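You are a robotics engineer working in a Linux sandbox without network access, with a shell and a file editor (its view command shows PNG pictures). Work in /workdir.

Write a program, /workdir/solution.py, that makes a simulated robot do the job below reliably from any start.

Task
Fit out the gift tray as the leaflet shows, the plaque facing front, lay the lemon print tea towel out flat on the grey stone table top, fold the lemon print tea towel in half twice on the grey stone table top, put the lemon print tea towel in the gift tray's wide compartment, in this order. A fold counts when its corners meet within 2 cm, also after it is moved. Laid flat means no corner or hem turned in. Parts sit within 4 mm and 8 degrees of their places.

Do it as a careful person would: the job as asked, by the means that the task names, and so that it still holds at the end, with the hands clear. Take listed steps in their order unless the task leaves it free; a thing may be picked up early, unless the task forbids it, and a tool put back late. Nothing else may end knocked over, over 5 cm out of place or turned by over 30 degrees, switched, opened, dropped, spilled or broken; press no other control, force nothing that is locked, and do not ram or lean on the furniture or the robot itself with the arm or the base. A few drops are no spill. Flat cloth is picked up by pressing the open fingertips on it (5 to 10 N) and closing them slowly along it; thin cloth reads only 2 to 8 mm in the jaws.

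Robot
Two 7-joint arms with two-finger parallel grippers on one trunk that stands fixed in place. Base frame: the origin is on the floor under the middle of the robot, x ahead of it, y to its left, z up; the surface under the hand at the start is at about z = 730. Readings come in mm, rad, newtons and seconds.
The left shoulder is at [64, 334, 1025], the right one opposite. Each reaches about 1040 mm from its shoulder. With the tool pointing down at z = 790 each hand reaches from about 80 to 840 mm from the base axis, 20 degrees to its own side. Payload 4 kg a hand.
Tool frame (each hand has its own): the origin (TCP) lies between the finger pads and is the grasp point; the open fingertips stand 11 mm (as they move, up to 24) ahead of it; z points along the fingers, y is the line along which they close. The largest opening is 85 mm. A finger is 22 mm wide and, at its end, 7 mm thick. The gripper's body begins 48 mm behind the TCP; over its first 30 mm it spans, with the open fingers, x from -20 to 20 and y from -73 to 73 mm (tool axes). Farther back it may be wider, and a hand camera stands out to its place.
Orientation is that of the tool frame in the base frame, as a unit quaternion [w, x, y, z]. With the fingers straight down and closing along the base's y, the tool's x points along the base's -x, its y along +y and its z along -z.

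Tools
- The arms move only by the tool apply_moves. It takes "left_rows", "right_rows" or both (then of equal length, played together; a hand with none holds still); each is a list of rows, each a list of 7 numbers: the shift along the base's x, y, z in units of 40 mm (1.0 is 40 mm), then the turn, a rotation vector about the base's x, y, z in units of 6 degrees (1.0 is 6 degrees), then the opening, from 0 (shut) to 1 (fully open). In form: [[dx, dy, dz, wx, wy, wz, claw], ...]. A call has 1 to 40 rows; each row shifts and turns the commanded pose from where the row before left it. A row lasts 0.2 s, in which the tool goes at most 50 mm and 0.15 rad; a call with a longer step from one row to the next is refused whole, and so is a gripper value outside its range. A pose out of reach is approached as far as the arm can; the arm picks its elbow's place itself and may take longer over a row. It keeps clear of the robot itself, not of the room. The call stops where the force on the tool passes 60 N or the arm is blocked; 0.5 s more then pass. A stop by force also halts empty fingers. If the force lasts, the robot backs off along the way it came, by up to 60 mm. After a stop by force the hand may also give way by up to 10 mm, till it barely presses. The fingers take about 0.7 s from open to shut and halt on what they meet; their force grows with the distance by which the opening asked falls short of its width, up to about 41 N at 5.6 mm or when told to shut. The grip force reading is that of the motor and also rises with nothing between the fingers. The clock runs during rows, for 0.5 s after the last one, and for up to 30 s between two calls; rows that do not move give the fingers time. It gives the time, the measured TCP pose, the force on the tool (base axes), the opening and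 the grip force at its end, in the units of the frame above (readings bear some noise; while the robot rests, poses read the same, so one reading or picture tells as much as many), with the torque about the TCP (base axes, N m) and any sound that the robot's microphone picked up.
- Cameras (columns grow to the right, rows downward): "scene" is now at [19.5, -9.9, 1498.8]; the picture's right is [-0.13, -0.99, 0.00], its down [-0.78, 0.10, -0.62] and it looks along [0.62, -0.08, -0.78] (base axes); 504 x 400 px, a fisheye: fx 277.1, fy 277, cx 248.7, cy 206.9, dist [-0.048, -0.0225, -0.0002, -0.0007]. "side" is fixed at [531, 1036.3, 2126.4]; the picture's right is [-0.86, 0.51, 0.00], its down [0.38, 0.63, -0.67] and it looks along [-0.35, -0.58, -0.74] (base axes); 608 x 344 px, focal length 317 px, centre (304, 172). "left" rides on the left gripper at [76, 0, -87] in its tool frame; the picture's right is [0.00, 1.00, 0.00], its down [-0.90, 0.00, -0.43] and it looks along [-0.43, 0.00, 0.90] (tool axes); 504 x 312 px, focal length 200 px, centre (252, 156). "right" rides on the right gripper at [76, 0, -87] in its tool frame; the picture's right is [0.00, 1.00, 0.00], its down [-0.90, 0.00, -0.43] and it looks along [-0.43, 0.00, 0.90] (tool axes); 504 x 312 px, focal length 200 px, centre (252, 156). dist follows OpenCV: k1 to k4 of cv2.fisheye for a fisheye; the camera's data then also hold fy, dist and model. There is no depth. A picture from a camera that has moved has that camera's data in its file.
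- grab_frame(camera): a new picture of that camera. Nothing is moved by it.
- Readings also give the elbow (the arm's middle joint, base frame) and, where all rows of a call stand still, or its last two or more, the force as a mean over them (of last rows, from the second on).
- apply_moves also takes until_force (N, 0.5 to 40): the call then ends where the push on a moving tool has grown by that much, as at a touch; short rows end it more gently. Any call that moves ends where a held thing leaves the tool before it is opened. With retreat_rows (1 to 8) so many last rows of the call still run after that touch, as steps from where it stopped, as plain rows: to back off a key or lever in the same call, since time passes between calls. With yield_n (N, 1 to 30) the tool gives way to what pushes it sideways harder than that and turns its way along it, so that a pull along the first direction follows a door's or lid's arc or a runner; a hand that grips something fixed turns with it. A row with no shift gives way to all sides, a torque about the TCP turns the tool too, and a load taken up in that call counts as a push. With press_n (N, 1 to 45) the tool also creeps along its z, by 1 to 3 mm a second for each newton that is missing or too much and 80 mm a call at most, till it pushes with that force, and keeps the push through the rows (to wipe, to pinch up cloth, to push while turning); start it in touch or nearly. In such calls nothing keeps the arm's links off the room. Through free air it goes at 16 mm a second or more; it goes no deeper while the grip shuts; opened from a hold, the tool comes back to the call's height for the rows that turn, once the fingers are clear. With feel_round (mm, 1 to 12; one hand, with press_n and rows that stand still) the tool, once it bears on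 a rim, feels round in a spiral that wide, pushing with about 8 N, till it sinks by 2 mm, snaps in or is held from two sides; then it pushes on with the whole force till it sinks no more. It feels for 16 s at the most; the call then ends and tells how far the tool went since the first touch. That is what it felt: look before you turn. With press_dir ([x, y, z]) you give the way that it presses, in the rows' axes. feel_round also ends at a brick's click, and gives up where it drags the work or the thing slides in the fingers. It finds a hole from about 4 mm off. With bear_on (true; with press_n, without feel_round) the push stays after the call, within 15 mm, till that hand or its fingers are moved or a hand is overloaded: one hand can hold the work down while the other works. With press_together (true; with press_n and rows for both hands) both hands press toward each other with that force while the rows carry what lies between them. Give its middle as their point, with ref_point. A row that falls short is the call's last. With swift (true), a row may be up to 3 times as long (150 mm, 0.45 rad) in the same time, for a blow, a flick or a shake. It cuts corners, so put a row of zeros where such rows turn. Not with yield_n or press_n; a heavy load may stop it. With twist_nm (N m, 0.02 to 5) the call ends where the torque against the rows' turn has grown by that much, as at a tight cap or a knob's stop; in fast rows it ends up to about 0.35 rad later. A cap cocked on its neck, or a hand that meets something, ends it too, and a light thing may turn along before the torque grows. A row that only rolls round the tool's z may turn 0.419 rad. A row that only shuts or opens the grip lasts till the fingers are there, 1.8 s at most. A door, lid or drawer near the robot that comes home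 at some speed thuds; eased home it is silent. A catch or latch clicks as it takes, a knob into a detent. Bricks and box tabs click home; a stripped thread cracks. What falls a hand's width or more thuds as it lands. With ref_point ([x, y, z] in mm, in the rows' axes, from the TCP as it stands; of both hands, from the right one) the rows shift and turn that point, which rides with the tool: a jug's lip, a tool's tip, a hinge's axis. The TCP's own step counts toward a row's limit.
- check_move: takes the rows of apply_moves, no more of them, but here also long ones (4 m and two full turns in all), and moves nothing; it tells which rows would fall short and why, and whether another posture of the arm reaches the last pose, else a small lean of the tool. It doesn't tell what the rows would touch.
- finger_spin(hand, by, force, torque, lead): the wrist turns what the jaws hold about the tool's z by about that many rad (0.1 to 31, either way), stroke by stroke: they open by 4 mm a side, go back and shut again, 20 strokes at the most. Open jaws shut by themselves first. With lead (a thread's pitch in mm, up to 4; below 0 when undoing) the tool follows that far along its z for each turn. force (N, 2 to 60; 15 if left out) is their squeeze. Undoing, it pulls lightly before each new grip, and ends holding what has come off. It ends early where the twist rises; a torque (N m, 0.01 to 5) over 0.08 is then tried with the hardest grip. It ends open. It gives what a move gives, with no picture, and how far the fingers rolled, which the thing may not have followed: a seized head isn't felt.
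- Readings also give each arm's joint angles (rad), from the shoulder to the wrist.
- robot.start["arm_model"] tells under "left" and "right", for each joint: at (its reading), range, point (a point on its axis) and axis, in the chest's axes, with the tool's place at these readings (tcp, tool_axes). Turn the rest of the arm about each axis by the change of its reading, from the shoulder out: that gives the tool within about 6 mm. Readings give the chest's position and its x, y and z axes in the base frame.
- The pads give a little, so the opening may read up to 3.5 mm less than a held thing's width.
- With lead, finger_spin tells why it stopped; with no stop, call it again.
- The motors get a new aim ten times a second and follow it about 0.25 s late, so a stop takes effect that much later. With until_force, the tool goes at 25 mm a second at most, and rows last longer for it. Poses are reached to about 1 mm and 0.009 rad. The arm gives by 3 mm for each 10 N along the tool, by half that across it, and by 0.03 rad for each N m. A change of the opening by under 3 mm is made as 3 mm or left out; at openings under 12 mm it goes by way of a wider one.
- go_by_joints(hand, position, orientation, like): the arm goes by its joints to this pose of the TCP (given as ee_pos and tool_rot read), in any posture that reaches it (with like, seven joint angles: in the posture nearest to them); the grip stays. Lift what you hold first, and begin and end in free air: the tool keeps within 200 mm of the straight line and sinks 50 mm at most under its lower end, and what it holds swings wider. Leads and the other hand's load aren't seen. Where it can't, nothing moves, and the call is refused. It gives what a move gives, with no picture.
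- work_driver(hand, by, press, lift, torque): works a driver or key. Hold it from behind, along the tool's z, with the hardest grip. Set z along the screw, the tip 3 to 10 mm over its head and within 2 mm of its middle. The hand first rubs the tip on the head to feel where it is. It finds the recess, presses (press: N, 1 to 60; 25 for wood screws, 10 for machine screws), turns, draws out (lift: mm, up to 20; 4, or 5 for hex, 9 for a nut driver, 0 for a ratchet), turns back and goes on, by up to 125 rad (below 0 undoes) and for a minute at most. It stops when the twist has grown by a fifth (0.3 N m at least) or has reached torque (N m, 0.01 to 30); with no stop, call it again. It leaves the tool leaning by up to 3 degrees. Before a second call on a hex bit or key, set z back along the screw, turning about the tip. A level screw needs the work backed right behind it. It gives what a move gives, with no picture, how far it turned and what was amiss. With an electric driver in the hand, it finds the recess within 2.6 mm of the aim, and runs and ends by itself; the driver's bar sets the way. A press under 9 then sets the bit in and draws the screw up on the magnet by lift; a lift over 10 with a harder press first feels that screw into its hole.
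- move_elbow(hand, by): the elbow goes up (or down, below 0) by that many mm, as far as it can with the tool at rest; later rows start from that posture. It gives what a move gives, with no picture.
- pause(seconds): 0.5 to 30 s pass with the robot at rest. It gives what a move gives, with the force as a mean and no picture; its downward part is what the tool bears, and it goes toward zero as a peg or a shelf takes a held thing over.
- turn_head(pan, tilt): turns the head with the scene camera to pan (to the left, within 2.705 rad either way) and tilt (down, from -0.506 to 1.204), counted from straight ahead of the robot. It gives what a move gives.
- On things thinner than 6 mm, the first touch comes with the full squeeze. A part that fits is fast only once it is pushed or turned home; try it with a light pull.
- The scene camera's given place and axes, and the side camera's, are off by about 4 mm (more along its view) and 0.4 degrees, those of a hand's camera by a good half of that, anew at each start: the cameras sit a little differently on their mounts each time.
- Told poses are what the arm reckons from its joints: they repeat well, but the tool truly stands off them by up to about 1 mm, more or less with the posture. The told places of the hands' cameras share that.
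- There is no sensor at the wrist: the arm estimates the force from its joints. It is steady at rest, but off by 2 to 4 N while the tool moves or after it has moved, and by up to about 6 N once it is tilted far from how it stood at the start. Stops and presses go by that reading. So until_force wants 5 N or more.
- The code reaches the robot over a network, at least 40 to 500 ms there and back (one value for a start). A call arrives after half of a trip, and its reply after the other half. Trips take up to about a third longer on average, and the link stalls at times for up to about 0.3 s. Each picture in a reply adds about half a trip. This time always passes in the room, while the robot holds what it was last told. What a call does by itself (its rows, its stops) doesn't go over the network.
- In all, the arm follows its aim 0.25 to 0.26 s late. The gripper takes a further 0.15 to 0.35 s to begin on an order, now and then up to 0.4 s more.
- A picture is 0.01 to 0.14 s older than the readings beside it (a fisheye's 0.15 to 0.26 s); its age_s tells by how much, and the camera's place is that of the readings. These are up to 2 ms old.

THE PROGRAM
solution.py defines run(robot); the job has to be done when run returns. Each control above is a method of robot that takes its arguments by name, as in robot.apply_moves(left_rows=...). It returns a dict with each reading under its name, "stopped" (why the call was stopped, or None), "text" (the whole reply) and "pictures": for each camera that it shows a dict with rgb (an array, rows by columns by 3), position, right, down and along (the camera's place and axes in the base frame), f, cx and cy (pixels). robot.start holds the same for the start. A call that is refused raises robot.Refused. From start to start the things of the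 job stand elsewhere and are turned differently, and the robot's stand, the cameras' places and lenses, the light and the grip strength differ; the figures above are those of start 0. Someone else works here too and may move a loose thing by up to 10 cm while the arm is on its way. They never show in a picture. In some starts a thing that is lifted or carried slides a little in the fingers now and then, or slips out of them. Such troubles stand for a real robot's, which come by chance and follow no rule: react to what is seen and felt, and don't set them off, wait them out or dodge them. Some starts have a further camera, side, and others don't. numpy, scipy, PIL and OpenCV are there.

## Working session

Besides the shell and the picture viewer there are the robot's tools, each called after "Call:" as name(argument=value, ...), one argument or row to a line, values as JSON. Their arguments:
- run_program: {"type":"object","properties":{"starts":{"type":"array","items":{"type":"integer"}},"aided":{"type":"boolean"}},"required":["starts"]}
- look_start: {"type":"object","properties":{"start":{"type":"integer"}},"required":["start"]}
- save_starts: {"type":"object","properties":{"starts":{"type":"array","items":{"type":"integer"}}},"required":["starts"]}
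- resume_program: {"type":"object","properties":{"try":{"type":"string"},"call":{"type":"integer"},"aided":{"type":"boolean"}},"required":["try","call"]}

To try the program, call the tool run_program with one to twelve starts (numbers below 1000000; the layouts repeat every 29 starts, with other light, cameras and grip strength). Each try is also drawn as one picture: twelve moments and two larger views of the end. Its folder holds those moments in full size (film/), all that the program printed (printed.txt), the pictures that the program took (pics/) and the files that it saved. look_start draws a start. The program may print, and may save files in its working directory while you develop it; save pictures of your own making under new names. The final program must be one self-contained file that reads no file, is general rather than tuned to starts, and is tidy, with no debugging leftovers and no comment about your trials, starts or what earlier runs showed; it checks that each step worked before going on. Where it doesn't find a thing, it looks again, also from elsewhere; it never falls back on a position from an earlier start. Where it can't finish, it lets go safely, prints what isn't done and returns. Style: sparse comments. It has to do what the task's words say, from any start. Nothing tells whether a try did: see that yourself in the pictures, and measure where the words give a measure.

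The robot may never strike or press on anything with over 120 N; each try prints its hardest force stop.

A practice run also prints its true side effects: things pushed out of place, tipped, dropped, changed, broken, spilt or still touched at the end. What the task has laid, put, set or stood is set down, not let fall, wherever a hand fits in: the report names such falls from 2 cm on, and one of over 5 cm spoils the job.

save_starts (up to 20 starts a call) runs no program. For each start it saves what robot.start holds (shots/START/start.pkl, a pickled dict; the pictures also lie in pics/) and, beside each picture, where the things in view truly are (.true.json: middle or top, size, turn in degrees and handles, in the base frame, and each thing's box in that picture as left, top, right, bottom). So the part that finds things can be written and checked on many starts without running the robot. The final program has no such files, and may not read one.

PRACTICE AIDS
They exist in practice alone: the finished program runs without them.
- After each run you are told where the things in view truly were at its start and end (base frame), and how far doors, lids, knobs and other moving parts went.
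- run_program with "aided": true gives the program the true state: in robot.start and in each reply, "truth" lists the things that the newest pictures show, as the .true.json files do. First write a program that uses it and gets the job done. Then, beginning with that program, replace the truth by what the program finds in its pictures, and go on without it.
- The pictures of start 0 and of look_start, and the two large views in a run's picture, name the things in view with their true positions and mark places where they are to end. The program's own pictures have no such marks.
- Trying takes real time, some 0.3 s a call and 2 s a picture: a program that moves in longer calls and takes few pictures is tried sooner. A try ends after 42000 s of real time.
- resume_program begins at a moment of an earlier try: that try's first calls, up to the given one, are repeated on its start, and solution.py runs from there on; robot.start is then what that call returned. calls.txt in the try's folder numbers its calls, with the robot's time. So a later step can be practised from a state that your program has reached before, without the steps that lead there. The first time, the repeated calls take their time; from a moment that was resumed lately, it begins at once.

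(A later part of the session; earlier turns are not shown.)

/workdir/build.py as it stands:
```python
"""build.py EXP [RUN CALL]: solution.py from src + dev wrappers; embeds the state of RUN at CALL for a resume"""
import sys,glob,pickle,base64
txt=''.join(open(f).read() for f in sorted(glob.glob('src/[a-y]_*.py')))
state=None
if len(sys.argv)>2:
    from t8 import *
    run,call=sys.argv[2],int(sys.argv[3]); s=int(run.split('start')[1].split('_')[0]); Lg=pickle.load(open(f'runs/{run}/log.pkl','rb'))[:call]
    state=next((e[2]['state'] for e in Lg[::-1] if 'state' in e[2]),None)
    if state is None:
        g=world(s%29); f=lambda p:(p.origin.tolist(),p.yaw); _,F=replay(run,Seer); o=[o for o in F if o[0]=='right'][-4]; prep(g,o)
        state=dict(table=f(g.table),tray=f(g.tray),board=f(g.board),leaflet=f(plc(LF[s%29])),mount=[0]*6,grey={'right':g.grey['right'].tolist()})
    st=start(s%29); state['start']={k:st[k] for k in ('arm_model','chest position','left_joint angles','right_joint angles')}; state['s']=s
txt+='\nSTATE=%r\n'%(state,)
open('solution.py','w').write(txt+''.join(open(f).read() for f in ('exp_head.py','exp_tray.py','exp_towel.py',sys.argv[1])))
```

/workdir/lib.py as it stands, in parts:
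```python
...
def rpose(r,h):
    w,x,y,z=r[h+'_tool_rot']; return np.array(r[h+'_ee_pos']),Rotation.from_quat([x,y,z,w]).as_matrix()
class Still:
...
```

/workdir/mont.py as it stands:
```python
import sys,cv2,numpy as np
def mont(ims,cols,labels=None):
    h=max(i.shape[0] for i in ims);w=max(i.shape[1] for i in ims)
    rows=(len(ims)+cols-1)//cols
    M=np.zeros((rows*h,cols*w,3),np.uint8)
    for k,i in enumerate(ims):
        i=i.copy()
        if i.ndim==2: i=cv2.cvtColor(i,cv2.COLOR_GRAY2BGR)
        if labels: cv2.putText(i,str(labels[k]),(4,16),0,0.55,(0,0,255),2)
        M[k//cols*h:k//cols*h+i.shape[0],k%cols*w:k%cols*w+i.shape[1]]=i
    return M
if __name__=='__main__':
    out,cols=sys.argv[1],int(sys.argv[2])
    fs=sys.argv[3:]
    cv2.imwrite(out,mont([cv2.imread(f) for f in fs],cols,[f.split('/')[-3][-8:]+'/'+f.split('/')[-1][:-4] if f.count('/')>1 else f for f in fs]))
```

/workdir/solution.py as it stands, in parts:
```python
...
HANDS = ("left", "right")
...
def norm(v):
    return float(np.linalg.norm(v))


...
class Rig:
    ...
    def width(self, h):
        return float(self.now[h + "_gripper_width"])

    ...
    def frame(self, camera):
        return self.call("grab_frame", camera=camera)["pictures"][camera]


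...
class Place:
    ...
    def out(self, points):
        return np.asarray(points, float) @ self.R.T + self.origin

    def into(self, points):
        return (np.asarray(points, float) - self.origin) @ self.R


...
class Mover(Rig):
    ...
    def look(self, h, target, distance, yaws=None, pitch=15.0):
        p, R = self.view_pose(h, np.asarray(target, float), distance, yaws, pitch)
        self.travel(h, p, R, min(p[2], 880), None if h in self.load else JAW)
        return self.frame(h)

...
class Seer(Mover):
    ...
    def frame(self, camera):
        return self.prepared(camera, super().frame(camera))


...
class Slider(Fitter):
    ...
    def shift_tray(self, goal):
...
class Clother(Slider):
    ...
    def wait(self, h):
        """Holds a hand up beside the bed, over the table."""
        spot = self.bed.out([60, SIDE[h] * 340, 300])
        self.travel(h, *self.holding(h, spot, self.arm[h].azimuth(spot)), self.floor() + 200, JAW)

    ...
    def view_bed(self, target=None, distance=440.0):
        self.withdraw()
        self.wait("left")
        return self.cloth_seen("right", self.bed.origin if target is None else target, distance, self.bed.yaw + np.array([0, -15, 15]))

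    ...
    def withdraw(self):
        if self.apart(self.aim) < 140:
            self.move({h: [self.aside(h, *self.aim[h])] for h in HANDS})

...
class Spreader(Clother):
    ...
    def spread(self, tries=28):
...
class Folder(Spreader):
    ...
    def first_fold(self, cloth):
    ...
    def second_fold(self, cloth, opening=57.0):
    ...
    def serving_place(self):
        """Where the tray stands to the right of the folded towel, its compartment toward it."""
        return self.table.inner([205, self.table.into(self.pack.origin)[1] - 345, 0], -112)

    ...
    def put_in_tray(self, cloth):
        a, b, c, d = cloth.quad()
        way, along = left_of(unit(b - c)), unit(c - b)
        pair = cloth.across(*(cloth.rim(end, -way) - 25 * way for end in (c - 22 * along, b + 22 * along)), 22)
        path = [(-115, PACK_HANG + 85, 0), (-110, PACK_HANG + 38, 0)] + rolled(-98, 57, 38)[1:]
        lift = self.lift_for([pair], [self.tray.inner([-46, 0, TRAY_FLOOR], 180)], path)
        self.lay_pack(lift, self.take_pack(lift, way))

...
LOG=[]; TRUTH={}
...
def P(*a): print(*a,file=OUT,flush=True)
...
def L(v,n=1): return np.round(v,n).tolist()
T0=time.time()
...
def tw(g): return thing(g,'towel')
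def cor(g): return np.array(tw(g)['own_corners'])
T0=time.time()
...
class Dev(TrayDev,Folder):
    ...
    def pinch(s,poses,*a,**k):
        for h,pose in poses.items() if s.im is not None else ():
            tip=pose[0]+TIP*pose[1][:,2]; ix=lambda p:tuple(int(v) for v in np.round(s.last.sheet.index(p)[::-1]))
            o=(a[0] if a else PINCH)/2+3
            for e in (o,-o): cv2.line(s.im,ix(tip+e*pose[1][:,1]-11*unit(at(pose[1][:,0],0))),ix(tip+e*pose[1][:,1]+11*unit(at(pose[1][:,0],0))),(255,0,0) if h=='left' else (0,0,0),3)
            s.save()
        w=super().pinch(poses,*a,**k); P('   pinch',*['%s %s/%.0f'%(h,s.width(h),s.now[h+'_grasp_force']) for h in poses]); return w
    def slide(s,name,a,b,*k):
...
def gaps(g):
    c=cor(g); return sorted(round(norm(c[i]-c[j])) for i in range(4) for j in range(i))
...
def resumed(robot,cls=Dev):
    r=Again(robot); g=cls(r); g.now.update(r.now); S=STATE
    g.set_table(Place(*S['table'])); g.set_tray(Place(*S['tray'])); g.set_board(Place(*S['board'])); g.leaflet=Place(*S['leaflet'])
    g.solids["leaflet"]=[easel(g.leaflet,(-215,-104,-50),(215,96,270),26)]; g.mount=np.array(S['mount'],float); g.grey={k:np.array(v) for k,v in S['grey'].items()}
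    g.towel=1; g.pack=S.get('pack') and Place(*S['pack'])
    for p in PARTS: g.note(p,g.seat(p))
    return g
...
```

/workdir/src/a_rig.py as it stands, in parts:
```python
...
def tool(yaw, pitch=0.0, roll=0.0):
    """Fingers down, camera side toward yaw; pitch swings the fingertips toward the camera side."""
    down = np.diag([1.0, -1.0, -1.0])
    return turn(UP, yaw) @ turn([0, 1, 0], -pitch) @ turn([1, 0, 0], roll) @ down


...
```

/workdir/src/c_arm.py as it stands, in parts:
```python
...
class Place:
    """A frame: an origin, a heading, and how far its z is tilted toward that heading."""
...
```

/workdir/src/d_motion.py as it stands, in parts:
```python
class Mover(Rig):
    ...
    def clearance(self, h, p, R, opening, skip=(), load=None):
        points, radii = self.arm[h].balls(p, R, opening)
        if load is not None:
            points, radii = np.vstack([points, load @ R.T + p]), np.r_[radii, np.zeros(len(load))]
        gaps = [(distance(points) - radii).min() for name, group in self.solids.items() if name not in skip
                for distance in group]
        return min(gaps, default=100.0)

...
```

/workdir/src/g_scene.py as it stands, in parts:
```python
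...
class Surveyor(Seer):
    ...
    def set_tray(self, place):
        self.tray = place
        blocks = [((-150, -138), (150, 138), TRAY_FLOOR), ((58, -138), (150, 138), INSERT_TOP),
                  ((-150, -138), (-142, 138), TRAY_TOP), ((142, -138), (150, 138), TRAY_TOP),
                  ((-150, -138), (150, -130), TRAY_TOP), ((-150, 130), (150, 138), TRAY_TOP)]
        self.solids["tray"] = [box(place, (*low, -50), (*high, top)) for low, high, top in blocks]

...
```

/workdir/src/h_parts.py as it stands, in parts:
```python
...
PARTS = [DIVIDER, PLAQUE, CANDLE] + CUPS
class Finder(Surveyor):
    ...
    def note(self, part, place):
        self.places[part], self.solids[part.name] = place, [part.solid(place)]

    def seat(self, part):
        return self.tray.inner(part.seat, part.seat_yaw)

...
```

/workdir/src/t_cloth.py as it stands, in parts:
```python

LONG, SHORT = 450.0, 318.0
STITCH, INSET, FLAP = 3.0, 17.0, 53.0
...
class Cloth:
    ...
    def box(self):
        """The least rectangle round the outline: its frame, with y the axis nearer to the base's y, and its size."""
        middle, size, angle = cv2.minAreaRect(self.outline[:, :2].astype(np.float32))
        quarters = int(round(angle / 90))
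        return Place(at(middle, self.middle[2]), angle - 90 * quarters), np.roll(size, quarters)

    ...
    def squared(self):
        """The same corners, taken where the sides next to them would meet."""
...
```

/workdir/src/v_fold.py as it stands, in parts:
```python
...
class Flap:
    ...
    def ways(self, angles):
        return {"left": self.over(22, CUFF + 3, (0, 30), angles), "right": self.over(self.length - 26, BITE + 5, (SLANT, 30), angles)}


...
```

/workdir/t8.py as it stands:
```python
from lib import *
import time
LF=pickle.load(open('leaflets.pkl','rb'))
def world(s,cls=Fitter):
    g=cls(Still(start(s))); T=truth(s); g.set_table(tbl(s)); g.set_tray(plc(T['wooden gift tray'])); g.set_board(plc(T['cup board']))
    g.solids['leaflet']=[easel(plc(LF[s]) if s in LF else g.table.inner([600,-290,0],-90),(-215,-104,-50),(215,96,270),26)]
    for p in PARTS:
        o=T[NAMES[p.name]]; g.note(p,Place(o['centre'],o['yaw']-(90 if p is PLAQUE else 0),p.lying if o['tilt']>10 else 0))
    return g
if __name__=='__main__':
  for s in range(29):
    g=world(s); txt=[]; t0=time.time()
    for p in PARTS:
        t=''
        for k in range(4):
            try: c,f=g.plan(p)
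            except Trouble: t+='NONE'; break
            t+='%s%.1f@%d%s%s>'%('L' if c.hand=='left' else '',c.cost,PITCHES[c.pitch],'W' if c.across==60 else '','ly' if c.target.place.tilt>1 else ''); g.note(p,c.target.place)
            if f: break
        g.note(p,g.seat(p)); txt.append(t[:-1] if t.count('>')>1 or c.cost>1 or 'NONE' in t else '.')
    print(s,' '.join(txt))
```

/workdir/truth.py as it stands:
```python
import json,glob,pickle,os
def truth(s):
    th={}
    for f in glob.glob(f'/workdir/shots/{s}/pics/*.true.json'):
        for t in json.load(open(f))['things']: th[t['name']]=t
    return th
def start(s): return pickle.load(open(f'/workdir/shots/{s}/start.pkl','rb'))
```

```bash
cd /workdir && cat src/i_fitter.py
```

```text
PITCHES = np.arange(-80, 81, 10)
AHEAD, PLAY, SAG = 10.0, 9.0, 34.0
CARRY_HEIGHT = 150.0


class Holds:
    """What each way for a hand to hold a part in one place costs, by pitch and by the side of the camera."""

    def __init__(self, mover, part, place, h=FITS):
        self.part, self.place, self.hand = part, place, h
        self.sides = np.arange(0, 360, 15 if part.round else 90)
        self.costs = np.full((len(PITCHES), len(self.sides)), np.inf)
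        low = [name for name in mover.solids if name not in ("room", "leaflet")]
        for i, j in np.ndindex(self.costs.shape):
            p, R = self.pose(i, j)
            opening = part.across(self.sides[j]) + PLAY
            if opening < JAW and R[2, 2] < -0.55 and mover.arm[h].strain(p, R) < 1:
                points, radii = mover.arm[h].balls(p, R, opening)
                if (points[:, 2] - radii).min() > mover.floor() + 1:
                    self.costs[i, j] = mover.cost(h, p, R, opening, (part.name,), (0, 80), 5) + (PITCHES[i] / 70) ** 2
            if np.isfinite(self.costs[i, j]):
                self.costs[i, j] += 3 * max(0, 1 - mover.clearance(h, p, R, opening, low) / 18) ** 2 + 8 * R[2, 1] ** 2

    def pose(self, i, j, place=None, held=None):
        """A plate that lies flat is taken by its edges with the lowest corners of the fingers."""
        place = place or self.place
        R = place.R @ tool(self.sides[j], PITCHES[i])
        if held is None:
            held = [-10 * np.tanh(9 * R[2, 0]), 0, 20] - 4 * R[2] if self.part.lies_flat(place) else AHEAD * UP
        return place.out(self.part.grip) - R @ held, R


class Carry:
    """The best way to take a part from one place to another: a pitch, and a side at either end."""

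    def __init__(self, source, target, extra=0.0):
        self.source, self.target, self.part, self.hand = source, target, source.part, source.hand
        costs = source.costs[:, :, None] + target.costs[:, None, :]
        if not self.part.round:
            period = 180 if self.part is DIVIDER else 360
            costs += np.where((source.sides[:, None] - target.sides) % period, np.inf, 4 * (source.sides % 180 == 0))
        self.cost = costs.min() + extra
        self.pitch, self.first, self.last = np.unravel_index(costs.argmin(), costs.shape)
        self.across = self.part.across(source.sides[self.first])
        self.held = AHEAD * UP

    def start(self, place=None):
        return self.source.pose(self.pitch, self.first, place)

    def end(self, place=None):
        return self.target.pose(self.pitch, self.last, place, self.held)


class Fitter(Finder):
    """Brings the parts to their seats."""

    def settle(self, h, p, R):
        """Takes out what the arm falls short of a pose."""
        self.go(h, p, R)
        for _ in range(2):
            if not self.there(h, p, R, 0.7, 0.3):
                self.go(h, self.aim[h][0] + 0.9 * (p - self.pos(h)), R @ self.rot(h).T @ self.aim[h][1])

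    def bench(self, part, h):
        """A free spot, in the tray or on the board, at which a part is set down to be taken anew."""
        others = [each.name for each in PARTS if each is not part]
        if h == FITS:
            spots = [self.tray.out([-44, y, TRAY_FLOOR]) for y in (0, -55, 55)]
        else:
            spots = [self.board.out([56, y, BOARD_TOP]) for y in (0, -45, 45)]
        return max(spots, key=lambda spot: min(self.room(spot + 20 * UP, others), 60))

    def detours(self, source, seat):
        """Carries to the bench. A lying part may first have to be laid another way round."""
        part, h = source.part, source.hand
        spot = self.bench(part, h)
        for yaw in [0] if part.round else self.tray.yaw + np.array([-37, 37]) if part is DIVIDER else range(0, 360, 20):
            place = part.resting(spot, yaw)
            if part is not PLAQUE or place.R[:, 0] @ direction(self.arm[FITS].azimuth(spot)) < 0.4:
                yield Carry(source, Holds(self, part, place, h), Carry(Holds(self, part, place), seat).cost + 2 + 2 * (h != FITS))
        for swing in (0, 50, -50, 90, -90) if source.costs[abs(PITCHES) < 55].min() > 4 else ():
            place = part.resting(spot, self.arm[FITS].azimuth(spot) + 180 * part.round + swing, True)
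            yield Carry(source, Holds(self, part, place, h), Holds(self, part, place).costs[abs(PITCHES) < 55].min() + 7)

    def plan(self, part):
        place, seat = self.places[part], Holds(self, part, self.seat(part))
        source = Holds(self, part, place)
        carries = [Carry(source, seat, 0 if place.tilt < 3 else np.inf)]
        if carries[0].cost > 2:
            carries += self.detours(source, seat)
            if part is not DIVIDER and self.table.into(place.origin)[1] > 100:
                carries += self.detours(Holds(self, part, place, other(FITS)), seat)
        best = min(carries, key=lambda carry: carry.cost)
        if best.cost == np.inf:
            raise Trouble(f"the {part.name} cannot be reached")
        return best, best.target is seat

    def sighted(self, carry, opening):
        """Looks at the part from close by, just before it is taken."""
        h, part, place = carry.hand, carry.part, carry.source.place
        p, R = carry.start()
        if part is DIVIDER:
            yaw = self.arm[h].azimuth(place.origin)
            pic = self.look(h, place.origin, 230, yaw + wrap(2 * (place.yaw - yaw)) / 2 + np.array([0, 180, 20, -20, 40, -40]), 10)
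        elif part is PLAQUE and place.tilt < 45:
            pic = self.look(h, place.origin, 190, place.yaw + 180 + np.array([0, 20, -20, 40, -40]), 52)
        elif unit(place.origin - p - R @ (CAMERA_AT - 40 * UP))[2] > -0.35 or part is PLAQUE:
            pic = self.look(h, place.origin, 190)
        else:
            self.travel(h, p - 40 * R[:, 2], R, self.floor() + CARRY_HEIGHT, opening)
            pic = self.frame(h)
        found = self.confirmed(pic, part, place, 20 if part is DIVIDER else 9)
        if found and part.round and place.tilt == 0:
            found = self.confirmed(pic, part, self.rest(part, found.origin, found.yaw))
        if found is None:
            raise Trouble(f"the {part.name} is not where it was")
        return self.centred(pic, found) if part is DIVIDER else found

    def pick(self, carry):
        h, part, across = carry.hand, carry.part, carry.across
        opening = across + max([PLAY] + [w for w in (14, 22) if self.clearance(h, *carry.start(), across + w, (part.name,)) > 3])
        place = self.sighted(carry, opening)
        p, R = carry.start(place)
        way = -UP if part.lies_flat(place) else R[:, 2]
        if not self.there(h, p - 40 * way, R, 15, 20) or not part.round:
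            self.travel(h, p - 50 * way, R, self.floor() + CARRY_HEIGHT, opening)
        self.settle(h, p - 34 * way, R)
        if part.lies_flat(place):
            self.touch(h, self.aim[h][0] + 44 * way)
            self.go(h, self.pos(h) + 2.5 * UP)
        elif self.touch(h, self.aim[h][0] + 34 * way, 12):
            raise Trouble(f"the fingers meet something at the {part.name}")
        self.grip(h, max(across - 9, 0))
        if not max(across - 8, 0.8) < self.width(h) < across + 4:
            raise Trouble(f"the {part.name} is not in the fingers")
        p, R = self.pose(h)
        self.load[h] = (place.out(part.corners) - p) @ R
        carry.held = (place.out(part.grip) - p) @ R * [1, 0, 1]
        del self.solids[part.name]
        self.go(h, self.aim[h][0] + 24 * UP, step=12)

    def hover(self, h, p, R):
        width = self.width(h)
        self.travel(h, p, R, self.floor() + CARRY_HEIGHT)
        if self.width(h) < width - 2.5:
            raise Slipped("the part is no longer in the fingers")

    def release(self, h):
        self.aim[h] = self.aim[h] if self.there(h, *self.aim[h], 3) else self.pose(h)
        self.load.pop(h, None)
        self.grip(h, min(self.width(h) + PLAY + 1, JAW))
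        p, R = self.aim[h]
        self.move({h: [(p - 34 * R[:, 2], R), (p - 34 * R[:, 2] + 30 * UP, R)]}, step=18)

    def set_down(self, carry, place):
        p, R = carry.end(place)
        self.hover(carry.hand, p + SAG * UP, R)
        self.touch(carry.hand, p - 6 * UP)
        self.release(carry.hand)
        self.note(carry.part, place)

    def insert(self, carry):
        """Lowers the part into its seat, a plate with a slight stir that lets both its ends in; tells whether it went down."""
        part = carry.part
        for looked_again in (False, True):
            p, R = carry.end(self.seat(part))
            self.hover(FITS, p + (part.depth + 45) * UP, R)
            if self.follow_tray(self.frame(FITS)) or looked_again:
                break
            self.find_tray()
        p, R = carry.end(self.seat(part))
        self.settle(FITS, p + (part.depth + SAG) * UP, R)
        (mouth, R), claw = self.aim[FITS], self.claw[FITS]
        mouth = mouth - SAG * UP
        stir = [] if part.round else [mouth + 1.6 * direction(50 * k) + (1 - k / 2) * UP for k in range(15)] + [mouth - 7 * UP]
        self.move({FITS: [(q, R) for q in stir + [mouth - (part.depth + 9) * UP]]}, until_force=7)
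        if self.pos(FITS)[2] > p[2] + 3:
            feel = {"feel_round": 3} if self.pos(FITS)[2] > p[2] + 7 else {}
            self.play({FITS: [(*self.aim[FITS], claw)] * 5}, press_n=14, press_dir=DOWN, **feel)
        return self.pos(FITS)[2] < p[2] + 3.5 + part.depth / 4

    def is_near_seat(self, part, mm, degrees):
        place = self.places[part]
        return norm(place.origin - self.seat(part).origin) < mm and min(place.tilt, 180 - place.tilt * (part is DIVIDER)) < degrees

    def is_seated(self, part):
        yaws = self.tray.yaw + np.array([0, 20, -20, 180, 160, 200, 40, -40, 140, 220, 90, -90])
        pic = self.look(FITS, self.tray.out([80, -15 * (part is PLAQUE), INSERT_TOP]), 250, yaws, 36)
        if not self.follow_tray(pic):
            pic = self.find_tray()
        return self.confirmed(pic, part, self.seat(part), 12 if part is DIVIDER else 5) is not None

    def advance(self, part):
        """Takes a part to its seat, or to where it can be taken better; tells whether it is seated."""
        carry, final = self.plan(part)
        if carry.hand != FITS:
            self.park(FITS)
        self.pick(carry)
        if not final:
            self.set_down(carry, carry.target.place)
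        elif any(self.insert(carry) for attempt in range(2)) or part is not DIVIDER:
            self.release(FITS)
            self.note(part, self.seat(part))
            if not self.is_seated(part):
                raise Trouble(f"the {part.name} does not sit right")
            return True
        else:
            self.set_down(carry, part.resting(self.bench(part, FITS), self.tray.yaw + 37))
        return False

    def clear_hands(self):
        for h in HANDS:
            if h in self.load or self.pos(h)[2] < self.floor() + 90:
                self.release(h)
        if self.arm["left"].azimuth(self.pos("left")) < 50:
            self.park("left", 55)

    def fit(self, part):
        last = None if part in self.places else self.board.origin
        for attempt in range(10):
            try:
                if last is not None:
                    self.locate(part, last)
                    if self.is_near_seat(part, 6, 20) and (self.is_seated(part) or self.is_near_seat(part, 4, 8)):
                        return
                if self.advance(part):
                    return
                last = None
            except Lost:
                raise
            except Trouble:
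                held = [self.pos(h) for h in self.load]
                last = held[0] if held else self.places.get(part, self.board).origin
            self.clear_hands()
        raise Trouble(f"the {part.name} is not in its place")

    def fit_out(self):
        pic = self.survey()
        self.note(DIVIDER, self.board.inner([60, 0, BOARD_TOP + 23]))
        self.note(PLAQUE, self.board.inner([-27.6, 121.5, BOARD_TOP + 30], -90))
        for k, part in enumerate(PARTS):
            self.take_stock(self.find_board() if k else pic, PARTS[k:])
            self.fit(part)
```

```bash
cd /workdir && grep '^S' runs/022_start66/out.txt | sed 's/\[\[.*\]\]//' | cut -c1-150; for r in runs/0[12]*; do grep -H 'a=\(0.9[6-9]\|1.0\).* n=4' $r/out.txt 2>/dev/null | head -1 | sed 's/\[\[.*\]\]//; s/runs.//; s/.out.txt//' | cut -c1-130; done | sort -t= -k4 -n | head -8
```

```text
S1r a=0.30 n=1 c=238 t=446 r=988  0.3 85.2 84.8
S2l a=0.24 n=0 c=246 t=476 r=1220  0.22 85.2 4.8
S3r a=0.61 n=1 c=256 t=510 r=1550  0.67 2.4 85.2
S4r a=0.60 n=1 c=263 t=530 r=1725  0.66 2.4 84.8
S5r a=0.95 n=4 [306, 424, 301, 439] [3, 2, 2, 2] hem=1.00 c=276 t=561 r=1941  0.96 85.2 84.8
SPREAD True 127
S6r a=0.49 n=2 c=297 t=612 r=2228  0.51 84.8 85.2
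S7r a=0.30 n=2 c=314 t=656 r=2512  0.29 85.2 85.2
010_start4:S7r a=0.96 n=4 [462, 291, 446, 296] hem=0.92 c=73 t=250 r=1217  0.97 85.1 85.1
011_start0:S10r a=0.98 n=4 [450, 273, 430, 313] [5, 2, 2, 7] hem=1.00 c=100 t=332 r=1804  0.97 85.2 85.2
022_start58:S9r a=0.98 n=4 [294, 445, 304, 446] [2, 4, 5, 4] hem=1.00 c=262 t=683 r=3103  1.0 84.8 84.8
022_start62:S8r a=0.99 n=4 [311, 429, 313, 453] [6, 2, 4, 1] hem=1.00 c=265 t=613 r=2506  1.0 85.1 85.1
022_start76:S7r a=0.99 n=4 [294, 444, 309, 447] [0, 3, 4, 4] hem=1.00 c=366 t=829 r=2829  1.0 84.9 85.2
023_start108:S8r a=0.96 n=4 [299, 413, 280, 441] [3, 6, 6, 4] hem=1.00 c=307 t=743 r=2889  0.95 85.2 85.2
```

```bash
cd /workdir && cat > xx.py <<'E'
def sides(c): q=c.squared(); return [round(norm(q[i]-q[(i+1)%4])) for i in range(4)]
def snaps(g,m='',cams=('right',)):
    for h in cams: g.frame(h)
    P('  ',m,'c=%d'%len(LOG),gaps(g),*['%s/%.0f'%(g.width(h),g.now[h+'_grasp_force']) for h in HANDS])
class Late(Exception): pass
class X(Dev):
    limit=3300
    def next_lay(s,c):
        if time.time()-T0>s.limit: raise Late
        return super().next_lay(c)
    def trace(s,*a): super().trace(*a); snaps(s,'traced')
    def edge_pinch(s,*a): super().edge_pinch(*a); snaps(s,'edge',('left',))
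    def take_pack(s,*a): super().take_pack(*a); snaps(s,'took',HANDS)
    def carry(s,ways,*a,**k):
        r=super().carry(ways,*a,**k)
        if s.pack and len(ways['left'])>3: snaps(s,'laid',HANDS)
        return r
def report(g,m,c): P(m,c.box()[1].round(),sides(c),gaps(g),L(g.pack.into(cor(g)),0),tw(g)['top_z']-730)
def folds(g,cloth):
    g.first_fold(cloth); cloth=g.view_bed(g.pack.origin,380); report(g,'FOLD1',cloth)
    g.second_fold(cloth); cloth=g.view_bed(g.pack.origin,300); report(g,'FOLD2',cloth)
    g.shift_tray(g.serving_place()); cloth=g.view_bed(g.pack.origin,300)
    g.put_in_tray(cloth); g.withdraw(); g.wait('left'); g.look('right',g.tray.out([-46,0,0]),300); P('TRAY',gaps(g),L(g.tray.into(cor(g)),0),tw(g)['top_z']-730)
E
cat xx.py > x12.py; cat >> x12.py <<'E'
@guarded
def run(robot):
    g=resumed(robot,X); g.pack=None
    folds(g,g.spread())
E
sed -i 's/^LONG, SHORT = 450.0, 318.0/LONG, SHORT = 450.0, 314.0/' src/t_cloth.py; grep -n "towel" shots/0/pics/*scene*.true.json | head -2; python3 - <<'E'
import json,glob
for s in (0,1,5,9):
    f=glob.glob(f'/workdir/shots/{s}/**/*scene*.true.json',recursive=True)[0]
    d=json.load(open(f)); d=d if isinstance(d,list) else d.get('things',d)
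    print([o for o in d if 'towel' in o['name']])
E
python3 build.py x12.py 022_start66 276 && python3 -m py_compile solution.py
```

```text
1:{"time_s": 0.0, "things": [{"name": "wooden gift tray", "centre": [465.0, -780.0, 748.0], "size": [300.0, 276.0, 36.0], "yaw": 173.0, "tilt": 0, "foot_top_z": [730.0, 766.0], "box": [383, 184, 451, 257]}, {"name": "tray divider", "centre": [443.0, -98.0, 761.0], "size": [6.0, 266.0, 46.0], "yaw": -68.0, "tilt": 0, "foot_top_z": [738.0, 784.0], "box": [235, 211, 282, 282]}, {"name": "blue gift cup", "centre": [286.0, -14.0, 764.0], "size": [41.0, 40.0, 52.0], "yaw": 73.0, "tilt": 0, "foot_top_z": [738.0, 790.0], "box": [227, 285, 242, 303]}, {"name": "yellow gift cup", "centre": [380.0, 7.0, 764.0], "size": [41.0, 40.0, 52.0], "yaw": 30.0, "tilt": 0, "foot_top_z": [738.0, 790.0], "box": [216, 256, 231, 275]}, {"name": "green gift cup", "centre": [416.0, 103.0, 749.0], "size": [41.0, 40.0, 52.0], "yaw": -119.0, "tilt": 79, "foot_top_z": [720.0, 778.0], "box": [182, 254, 202, 270]}, {"name": "citrus candle", "centre": [472.0, 3.0, 764.0], "size": [39.0, 39.0, 53.0], "yaw": 39.0, "tilt": 0, "foot_top_z": [738.0, 791.0], "box": [216, 233, 229, 248]}, {"name": "gift plaque", "centre": [522.0, 30.0, 768.0], "size": [60.0, 4.0, 60.0], "yaw": -68.0, "tilt": 0, "foot_top_z": [738.0, 798.0], "box": [203, 219, 223, 234]}, {"name": "lemon print tea towel", "centre": [443.0, -405.0, 748.0], "corners": [[385.0, -299.0, 731.0], [363.0, -563.0, 731.0], [574.0, -447.0, 731.0], [552.0, -337.0, 741.0]], "top_z": 798.0, "own_corners": [[508.0, -369.0, 731.0], [385.0, -299.0, 731.0], [418.0, -551.0, 731.0], [574.0, -447.0, 731.0]], "lies_open": 0.32, "box": [314, 207, 392, 264]}, {"name": "grey stone table top", "top": [635.0, -362.0, 730.0], "size":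 [1180.0, 780.0], "yaw": 91.0}, {"name": "gift tray's wide compartment", "top": [511.0, -786.0, 736.0], "size": [190.0, 256.0], "yaw": 173.0}, {"name": "cup board", "centre": [420.0, -42.0, 740.0], "size": [170.0, 280.0, 20.0], "yaw": -68.0, "tilt": 0, "foot_top_z": [730.0, 750.0], "box": [197, 215, 289, 307]}]}
[{'name': 'lemon print tea towel', 'centre': [443.0, -405.0, 748.0], 'corners': [[385.0, -299.0, 731.0], [363.0, -563.0, 731.0], [574.0, -447.0, 731.0], [552.0, -337.0, 741.0]], 'top_z': 798.0, 'own_corners': [[508.0, -369.0, 731.0], [385.0, -299.0, 731.0], [418.0, -551.0, 731.0], [574.0, -447.0, 731.0]], 'lies_open': 0.32, 'box': [314, 207, 392, 264]}]
[{'name': 'lemon print tea towel', 'centre': [486.0, -84.0, 749.0], 'corners': [[427.0, 23.0, 731.0], [383.0, -227.0, 731.0], [622.0, -195.0, 732.0], [565.0, 2.0, 748.0]], 'top_z': 798.0, 'own_corners': [[571.0, -56.0, 731.0], [427.0, 23.0, 731.0], [437.0, -220.0, 731.0], [622.0, -195.0, 732.0]], 'lies_open': 0.34, 'box': [190, 242, 278, 310]}]
[{'name': 'lemon print tea towel', 'centre': [415.0, -247.0, 749.0], 'corners': [[314.0, -382.0, 731.0], [415.0, -369.0, 754.0], [539.0, -231.0, 739.0], [368.0, -140.0, 731.0]], 'top_z': 800.0, 'own_corners': [[516.0, -219.0, 731.0], [368.0, -140.0, 731.0], [369.0, -377.0, 731.0], [537.0, -264.0, 733.0]], 'lies_open': 0.28, 'box': [213, 165, 297, 222]}]
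[{'name': 'lemon print tea towel', 'centre': [351.0, -58.0, 746.0], 'corners': [[299.0, 53.0, 731.0], [263.0, -193.0, 731.0], [505.0, -161.0, 732.0], [428.0, 32.0, 748.0]], 'top_z': 799.0, 'own_corners': [[438.0, -23.0, 731.0], [299.0, 53.0, 731.0], [316.0, -184.0, 731.0], [505.0, -161.0, 732.0]], 'lies_open': 0.36, 'box': [182, 179, 272, 263]}]
```

Call:
resume_program(
  try="022_start66",
  call=276,
  aided=true,
)

```text
start 66: the program ran to its end; ended at 830 s after 123 calls; force stops 0; side effects: none; picture: runs/043_start66/film.png
truly, at the start (base frame, mm): wooden gift tray middle [508.0, -489.0, 748.0], turned -85.0 degrees; tray divider middle [437.0, 225.0, 761.0], turned -87.0 degrees; blue gift cup middle [381.0, 287.0, 764.0], turned -87.0 degrees; yellow gift cup middle [433.0, 340.0, 764.0], turned -87.0 degrees; green gift cup middle [362.0, 355.0, 764.0], turned -169.0 degrees; citrus candle middle [491.0, 320.0, 764.0], turned -92.0 degrees; gift plaque middle [554.0, 319.0, 768.0], turned -87.0 degrees; lemon print tea towel middle [445.0, -79.0, 749.0], its own corners [[531.0, -48.0, 731.0], [384.0, 27.0, 731.0], [411.0, -221.0, 731.0], [568.0, -87.0, 736.0]], 30% lying open; grey stone table top top [663.0, -63.0, 730.0], turned 92.0 degrees; gift tray's wide compartment top [504.0, -444.0, 736.0], turned -85.0 degrees; cup board middle [433.0, 285.0, 740.0], turned -87.0 degrees
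truly, at the end (base frame, mm): wooden gift tray middle [458.0, -189.0, 748.0], turned -90.0 degrees; tray divider middle [458.0, -244.0, 759.0], turned -90.0 degrees; blue gift cup middle [360.0, -289.0, 764.0], turned 131.0 degrees; yellow gift cup middle [417.0, -290.0, 764.0], turned -178.0 degrees; green gift cup middle [476.0, -290.0, 764.0], turned 11.0 degrees; citrus candle middle [532.0, -290.0, 765.0], turned 137.0 degrees; gift plaque middle [573.0, -291.0, 768.0], turned -90.0 degrees; lemon print tea towel middle [455.0, -130.0, 741.0], its own corners [[345.0, -46.0, 754.0], [350.0, -49.0, 755.0], [349.0, -81.0, 737.0], [349.0, -81.0, 739.0]], 27% lying open; grey stone table top top [663.0, -63.0, 730.0], turned 92.0 degrees; gift tray's wide compartment top [458.0, -143.0, 736.0], turned -90.0 degrees
```

```bash
cd /workdir && cat runs/043_start66/out.txt | sed 's/\[\[.*\]\] [01]\..*//; s/, /,/g' | cut -c1-170; cat sa.py; ls runs/043_start66/pics/*.png | wc -l
```

```text
S1r a=0.96 n=4 [305,424,301,440] [3,1,3,3] hem=1.00 c=6 t=573 r=1130 
   smooth 23 431
S2r a=1.00 n=4 [309,435,307,439] [3,1,2,2] hem=1.00 c=17 t=596 r=1176 
   smooth 13 433
S3r a=1.00 n=4 [307,435,306,443] [3,1,2,2] hem=1.00 c=28 t=617 r=1225 
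   smooth 13 435
S4r a=1.00 n=4 [309,439,305,443] [3,1,3,3] hem=1.00 c=39 t=639 r=1266 
   pinch right 2.8/6 left 2.8/9
S5r a=0.52 n=2 c=58 t=694 r=1425 
FOLD1 [231. 322.] [226,319,226,320] [5,5,310,313,314,317] [[-126.0,-154.0,3.0],[-122.0,-156.0,1.0],[-122.0,156.0,1.0],[-123.0,161.0,4.0]] 11.0
   pinch left 3.2/12
   traced c=71 [2,4,304,305,306,307] 29.6/0 3.2/6
   edge c=75 [2,4,302,302,304,304] 4.0/7 3.2/6
   laid c=78 [2,4,50,52,52,54] 4.0/6 3.6/8
S6r a=0.29 n=1 c=87 t=762 r=1690 
FOLD2 [234. 185.] [234,167,213,183] [3,12,47,50,52,54] [[-98.0,-89.0,1.0],[-93.0,-79.0,6.0],[-44.0,-85.0,1.0],[-47.0,-87.0,3.0]] 25.0
   slid tray seen [1.2,-0.2,-0.0] 313 -5 F 6 
S7r a=0.29 n=1 c=106 t=800 r=1739 
   took c=113 [3,12,46,48,51,53] 8.0/13 4.0/42
   laid c=116 [2,6,36,37,38,39] 7.6/11 4.0/42
TRAY [2,6,36,37,38,39] [[-143.0,-115.0,24.0],[-140.0,-110.0,25.0],[-108.0,-111.0,7.0],[-108.0,-111.0,9.0]] 43.0
"""sa.py RUN scale cols [first [last]]: all grabbed pictures of a run"""
from lib import *
run=sys.argv[1]; L=pickle.load(open(f'runs/{run}/log.pkl','rb'))
fs=[f for f in sorted(glob.glob(f'runs/{run}/pics/*.png')) if not os.path.basename(f).startswith('000')]
idx=[i+1 for i,e in enumerate(L) if e[0]=='grab_frame']; fs=fs[-len(idx):]; k=float(sys.argv[2])
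lo,hi=(int(sys.argv[4]) if len(sys.argv)>4 else 0),(int(sys.argv[5]) if len(sys.argv)>5 else 9999)
sel=[(f,c) for f,c in zip(fs,idx) if lo<=c<=hi]
cv2.imwrite('v/b.png',mont([cv2.resize(cv2.imread(f)[20:260,72:432],None,fx=k,fy=k,interpolation=cv2.INTER_AREA) for f,c in sel],int(sys.argv[3]),[f'{c} {f[-9:-4]}' for f,c in sel]))
25
```

```bash
cd /workdir && python3 sa.py 043_start66 1.0 4 55 130
```

```text
(no output)
```

View /workdir/v/b.png

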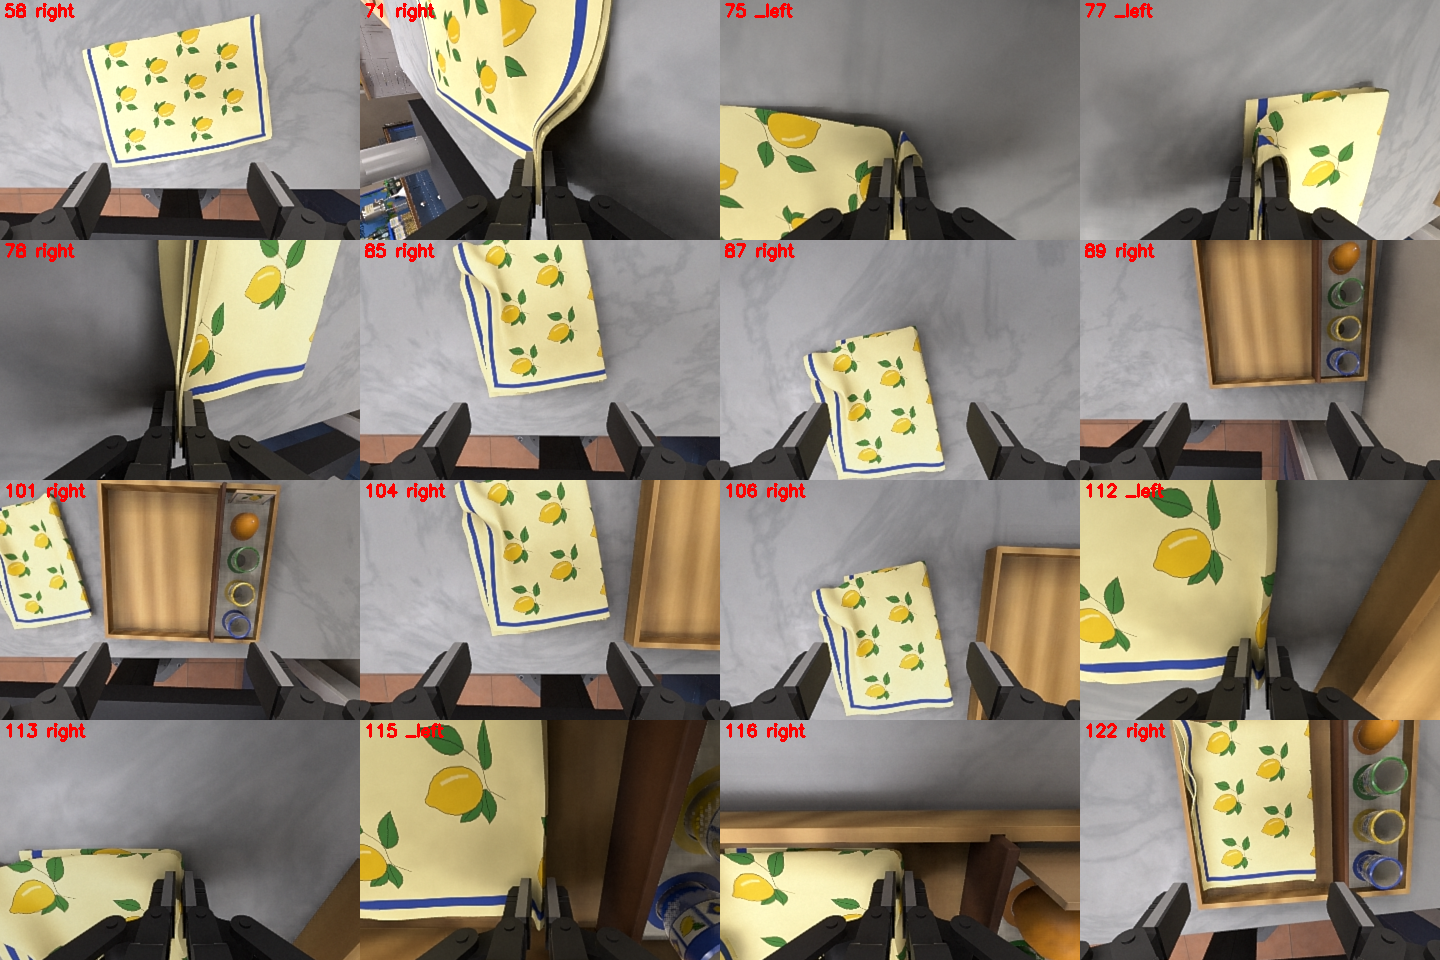

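```bash
cd /workdir && cat > t34.py <<'E'
"""t34.py RUN [first]: true towel corners at each grab, in the frame of the first fold"""
from lib import *
run=sys.argv[1]; Lg=pickle.load(open(f'runs/{run}/log.pkl','rb')); F=None
for i,e in enumerate(Lg):
    if e[0]!='grab_frame': continue
    st=e[2].get('state')
    if F is None and st and st.get('pack'): F=Place(*st['pack'])
    t=[o for o in e[2].get('truth') or [] if 'towel' in o['name']]
    if F is None or not t or i+1>int((sys.argv+[9999])[2]): continue
    tips=[]
    for h in HANDS:
        w,x,y,z=e[2][h+'_tool_rot'] if h+'_tool_rot' in e[2] else Lg[i-1][2].get(h+'_tool_rot',[1,0,0,0])
        p=e[2].get(h+'_ee_pos') or Lg[i-1][2].get(h+'_ee_pos',[0,0,0])
        q=F.into(np.array(p)+23*Rotation.from_quat([x,y,z,w]).as_matrix()[:,2]); tips.append(q.round().astype(int).tolist() if q[2]<100 else '')
    print(i+1,str(F.into(np.array(t[0]['own_corners'])).round().astype(int).tolist()).replace(', ',','),str(F.into(np.array(t[0]['corners']))[:,:2].round().astype(int).tolist()).replace(', ',','),*tips)
E
python3 t34.py 043_start66 90
```

```text
58 [[-126,-154,3],[-122,-156,1],[-122,156,1],[-123,161,4]] [[-123,161],[-126,-154],[95,-154],[99,158]]  
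71 [[-101,-165,36],[-102,-165,35],[-103,138,1],[-103,140,4]] [[-103,140],[-102,-165],[91,-168],[120,128]] [75, -134, 58] [-103, -135, 10]
75 [[-100,-165,36],[-102,-165,35],[-101,135,1],[-101,137,4]] [[-101,137],[-102,-165],[107,-125],[122,129]] [75, -124, 3] [-102, -135, 10]
77 [[-97,152,45],[-100,151,48],[-102,124,1],[-102,126,2]] [[-100,151],[-106,4],[118,5],[123,121]] [78, 118, 8] [-99, 131, 12]
78 [[-98,151,45],[-100,151,48],[-102,124,1],[-102,126,2]] [[-100,151],[-106,4],[118,5],[123,121]] [-452, 89, -707] [-452, 89, -707]
85 [[-101,179,1],[-92,174,6],[-98,125,1],[-100,128,3]] [[-101,179],[-101,1],[123,9],[111,174]]  
87 [[-101,179,1],[-92,174,6],[-98,125,1],[-100,128,3]] [[-101,179],[-101,1],[123,9],[111,174]]  
89 [[-101,179,1],[-92,174,6],[-98,125,1],[-100,128,3]] [[-101,179],[-101,1],[123,9],[111,174]]  
```

```bash
cd /workdir && for r in 041 042; do grep -v '^  !' runs/${r}_start66/out.txt | sed 's/, /,/g' | cut -c1-130; done
```

```text
S1r a=0.50 n=2 c=3 t=618 r=6 [[400,-48,2],[395,-48,1],[81,-48,1],[86,-50,4]] 0.51 84.8 85.2
apart 4.656613060807587 inf 0.0 1.4306783373772933
arch [[398,-51,3],[393,-50,1],[83,-30,1],[87,-27,5]] [5,6,307,310,312,315] 31.0 ['50.4/2','34.0/0']
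in [[397,-51,3],[393,-51,1],[88,-21,1],[89,-16,17]] [4,17,306,307,310,311] 22.0 ['50.8/3','34.0/0']
shut [[396,-51,3],[392,-51,1],[101,-47,1],[95,-25,31]] [4,37,291,295,300,304] 31.0 ['57.2/0','1.6/42']
up [[393,-46,3],[389,-46,1],[145,38,1],[240,-26,136]] [4,177,202,204,258,262] 136.0 ['6.0/19','1.6/42']
laid [[393,-47,3],[389,-47,1],[220,23,1],[372,-28,28]] [4,37,38,162,183,186] 36.0 ['5.2/41','1.6/42']
S2r a=0.26 n=1 c=36 t=704 r=238 [[393,-47,3],[389,-47,1],[220,22,1],[394,-39,3]] 0.27 85.2 85.2
top [[393,-47,3],[389,-47,1],[220,22,1],[394,-39,3]] [4,8,10,182,184,186] 34.0 ['85.2/0','85.2/0']
S1r a=0.50 n=2 c=3 t=618 r=7 [[400,-48,2],[395,-48,1],[81,-48,1],[86,-50,4]] 0.51 84.8 85.2
apart -18.485418428848963 [-0.39,-0.78,-0.49] 224.3829624555863
   pinch left 3.2/4
lifted [[396,-49,3],[391,-49,1],[76,-43,1],[81,-44,4]] [5,6,310,315,315,320] 67.0 ['2.4/42','50.4/0']
in [[396,-49,3],[391,-49,1],[76,-43,1],[81,-44,4]] [5,6,310,315,315,320] 68.0 ['2.4/42','50.4/0']
mid [[397,-48,2],[392,-49,1],[80,-49,1],[85,-50,4]] [5,6,307,312,312,317] 28.0 ['2.4/42','34.0/0']
end [[398,-48,2],[393,-48,1],[90,-55,19],[96,-53,26]] [5,9,298,303,304,309] 26.0 ['2.4/42','34.0/0']
shut [[398,-48,2],[393,-48,1],[91,-54,25],[92,-51,26]] [3,5,302,303,307,308] 26.0 ['2.4/42','2.8/43']
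**k)
  File "solution.py",line 1878,in carry
    raise Trouble("the arms do not get through with the towel: " + stopped)
<run_path>.Trouble: the arms do not get through with the towel: out of reach
```

```bash
cd /workdir && sed -n '/^class Sheet/,/^def /p' src/e_see.py; sed -n '/def frame/,/^    def [a-z]*(self)/p' src/g_scene.py | head -30; sed -n '/def balls/,/^$/p' src/c_arm.py; cat > t35.py <<'E'
from t8 import *
g=world(8,Folder); g.set_tray(Place([458,-189,730],-90))
for p in PARTS: g.note(p,g.seat(p))
for x in (9,14,18,22,26):
    print(x,[round(g.clearance('right',g.tray.out([x-(o-5)/2*k,89,16+23]),tool(0),o),1) for o,k in ((5,0),(26,0),(26,1))])
E
python3 t35.py
```

```text
class Sheet:
    """A level grid for pictures drawn from straight above."""

    def __init__(self, place, low, high, step):
        self.place, self.low, self.step = place, np.array(low, float), step
        a, b = np.meshgrid(*(np.arange(low[i], high[i], step) for i in (0, 1)), indexing="ij")
        self.points = place.out(np.stack([a, b, 0 * a], -1))

    def index(self, p):
        return (self.place.into(p)[..., :2] - self.low) / self.step

    def point(self, index):
        flat = np.asarray(index, float) * self.step + self.low
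        return self.place.out(np.concatenate([flat, 0 * flat[..., :1]], -1))

    def sample(self, image, p):
        index = self.index(p)
        values = ndimage.map_coordinates(np.asarray(image, np.float32), index.reshape(-1, 2).T, order=1)
        return values.reshape(index.shape[:-1])

    def glare(self, colour):
        return cv2.GaussianBlur(colour[..., 2], (0, 0), 16 / self.step)

    def draw(self, pics, height=0.0):
        """Colours at this height, each from the picture that shows the spot best, and where there are any."""
        points = self.points + height * UP
        colour, best = np.ones(points.shape, np.float32), np.zeros(points.shape[:2])
        for pic in pics:
            uv = project(pic, points).astype(np.float32)
            line = pic["position"] - points
            far = np.linalg.norm(line, axis=-1)
            worth = cv2.remap(pic["free"], uv[..., 0], uv[..., 1], cv2.INTER_NEAREST) * (line[..., 2] / far) ** 2 / far
            seen = cv2.remap(pic["colour"], uv[..., 0], uv[..., 1], cv2.INTER_CUBIC, borderMode=cv2.BORDER_REPLICATE)
            if len(pics) > 1:
                worth /= 1 + 60 * np.maximum(self.glare(seen) - 1.08, 0)
            colour[worth > best] = seen[worth > best]
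            best = np.maximum(best, worth)
        return np.maximum(colour, 0.01), best > 0


def pixels(pic):
    def frame(self, camera):
        pic = super().frame(camera)
        return remounted(pic, self.mount) if camera == "right" else pic

    def gaze(self, target):
        line = target - self.robot.start["pictures"]["scene"]["position"]
        self.call("turn_head", pan=float(np.radians(heading(line))), tilt=float(min(np.arctan2(-line[2], norm(line[:2])), 1.2)))
        return self.frame("scene")

    def table_in(self, pics):
        views, base = [(pic, stone(pic["colour"])) for pic in pics], Place(LEVEL * UP, 0)
        guesses = grid_of(np.arange(100, 450, 25), np.arange(-750, 400, 25), np.arange(-21, 22, 3))
        guess = best_of(contrast(views, base, TABLE_EDGES[::2], 35), guesses)
        guess, _ = climb(contrast(views, base, TABLE_EDGES, 16), guess, (12, 12, 1.5), 2)
        place, _, fits = snapped(views, Place(at(guess, LEVEL), guess[2]), TABLE_EDGES, (24, 14))
        return place if min(fits.any(0)[:29].sum(), fits.any(0)[29:].sum()) > 5 else None

    def set_table(self, place):
        """The table stands in a corner of the room; in front of it, the side wall has a door."""
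        self.table = place
        self.solids["room"] = [box(place, (-2000, -1500, -800), (2000, -TABLE_HALF, 2000)),
                               box(place, (-2000, -1500, -800), (-80, 160 - TABLE_HALF, 2000)),
                               box(place, (TABLE_DEEP - 40, -1500, -800), (2000, 2000, 2000))]

    def leaflet_in(self, pics):
        views = [(pic, np.log(np.clip(ndimage.grey_closing(pic["colour"][..., 0], 5), 0.7, 2))) for pic in pics]
        guesses = grid_of(np.arange(420, 721, 20), np.arange(-440, 441, 20), np.arange(-130, -49, 8))
        guess = best_of(contrast(views, self.table, LEAFLET_EDGES, 18), guesses)
        guess, _ = climb(contrast(views, self.table, LEAFLET_EDGES, 14), guess, (8, 8, 3), 1)
        guess, score = climb(contrast(views, self.table, LEAFLET_EDGES, 7), guess, (6, 6, 2), 2)
    def balls(self, p, R, opening):
        hand = hand_balls(opening)
        wrist = p - HAND_LENGTH * R[:, 2]
        elbow = self.elbow(wrist)
        links = np.vstack([np.linspace(wrist, elbow, 6)[1:], np.linspace(elbow, self.shoulder, 7)[1:]])
        return np.vstack([hand[:, :3] @ R.T + p, links]), np.r_[hand[:, 3], np.full(len(links), 55.0)]

9 [np.float64(8.5), np.float64(8.6), np.float64(9.0)]
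14 [np.float64(8.5), np.float64(4.1), np.float64(9.0)]
18 [np.float64(8.5), np.float64(0.8), np.float64(9.0)]
22 [np.float64(6.1), np.float64(-2.0), np.float64(6.3)]
26 [np.float64(2.6), np.float64(-3.7), np.float64(2.8)]
```

```bash
cd /workdir && grep -n "free" src/e_see.py | head; sed -n '/def free_of/,/^$/p;/def unhidden/,/^$/p' src/*.py; sed -n '/def frame/,/^$/p' src/e_see.py
```

```text
34:            worth = cv2.remap(pic["free"], uv[..., 0], uv[..., 1], cv2.INTER_NEAREST) * (line[..., 2] / far) ** 2 / far
48:def free_of(pic, points, radii):
56:    free = ~(small @ (line / far[:, None])[outside].T > reach).any(-1)
57:    free = cv2.erode(free.astype(np.uint8), np.ones((3, 3)))
58:    return cv2.resize(free, pic["rgb"].shape[1::-1], interpolation=cv2.INTER_NEAREST)
106:    """Adds to each picture its colours relative to the table's grey, and what the arms leave free."""
126:        pic["free"] = free_of(pic, np.vstack(points), np.concatenate(radii))
129:        rgb = pic["rgb"][::3, ::3][bare & (pic["free"][::3, ::3] > 0)]
def free_of(pic, points, radii):
    """The pixels that none of these spheres cover."""
    small = rays(pic, pixels(pic)[1::3, 1::3])
    small /= np.linalg.norm(small, axis=-1, keepdims=True)
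    line = points - pic["position"]
    far = np.linalg.norm(line, axis=-1)
    outside = far > radii + 12
    reach = np.cos(np.arcsin(radii[outside] / far[outside]))
    free = ~(small @ (line / far[:, None])[outside].T > reach).any(-1)
    free = cv2.erode(free.astype(np.uint8), np.ones((3, 3)))
    return cv2.resize(free, pic["rgb"].shape[1::-1], interpolation=cv2.INTER_NEAREST)

    def frame(self, camera):
        return self.prepared(camera, super().frame(camera))
```

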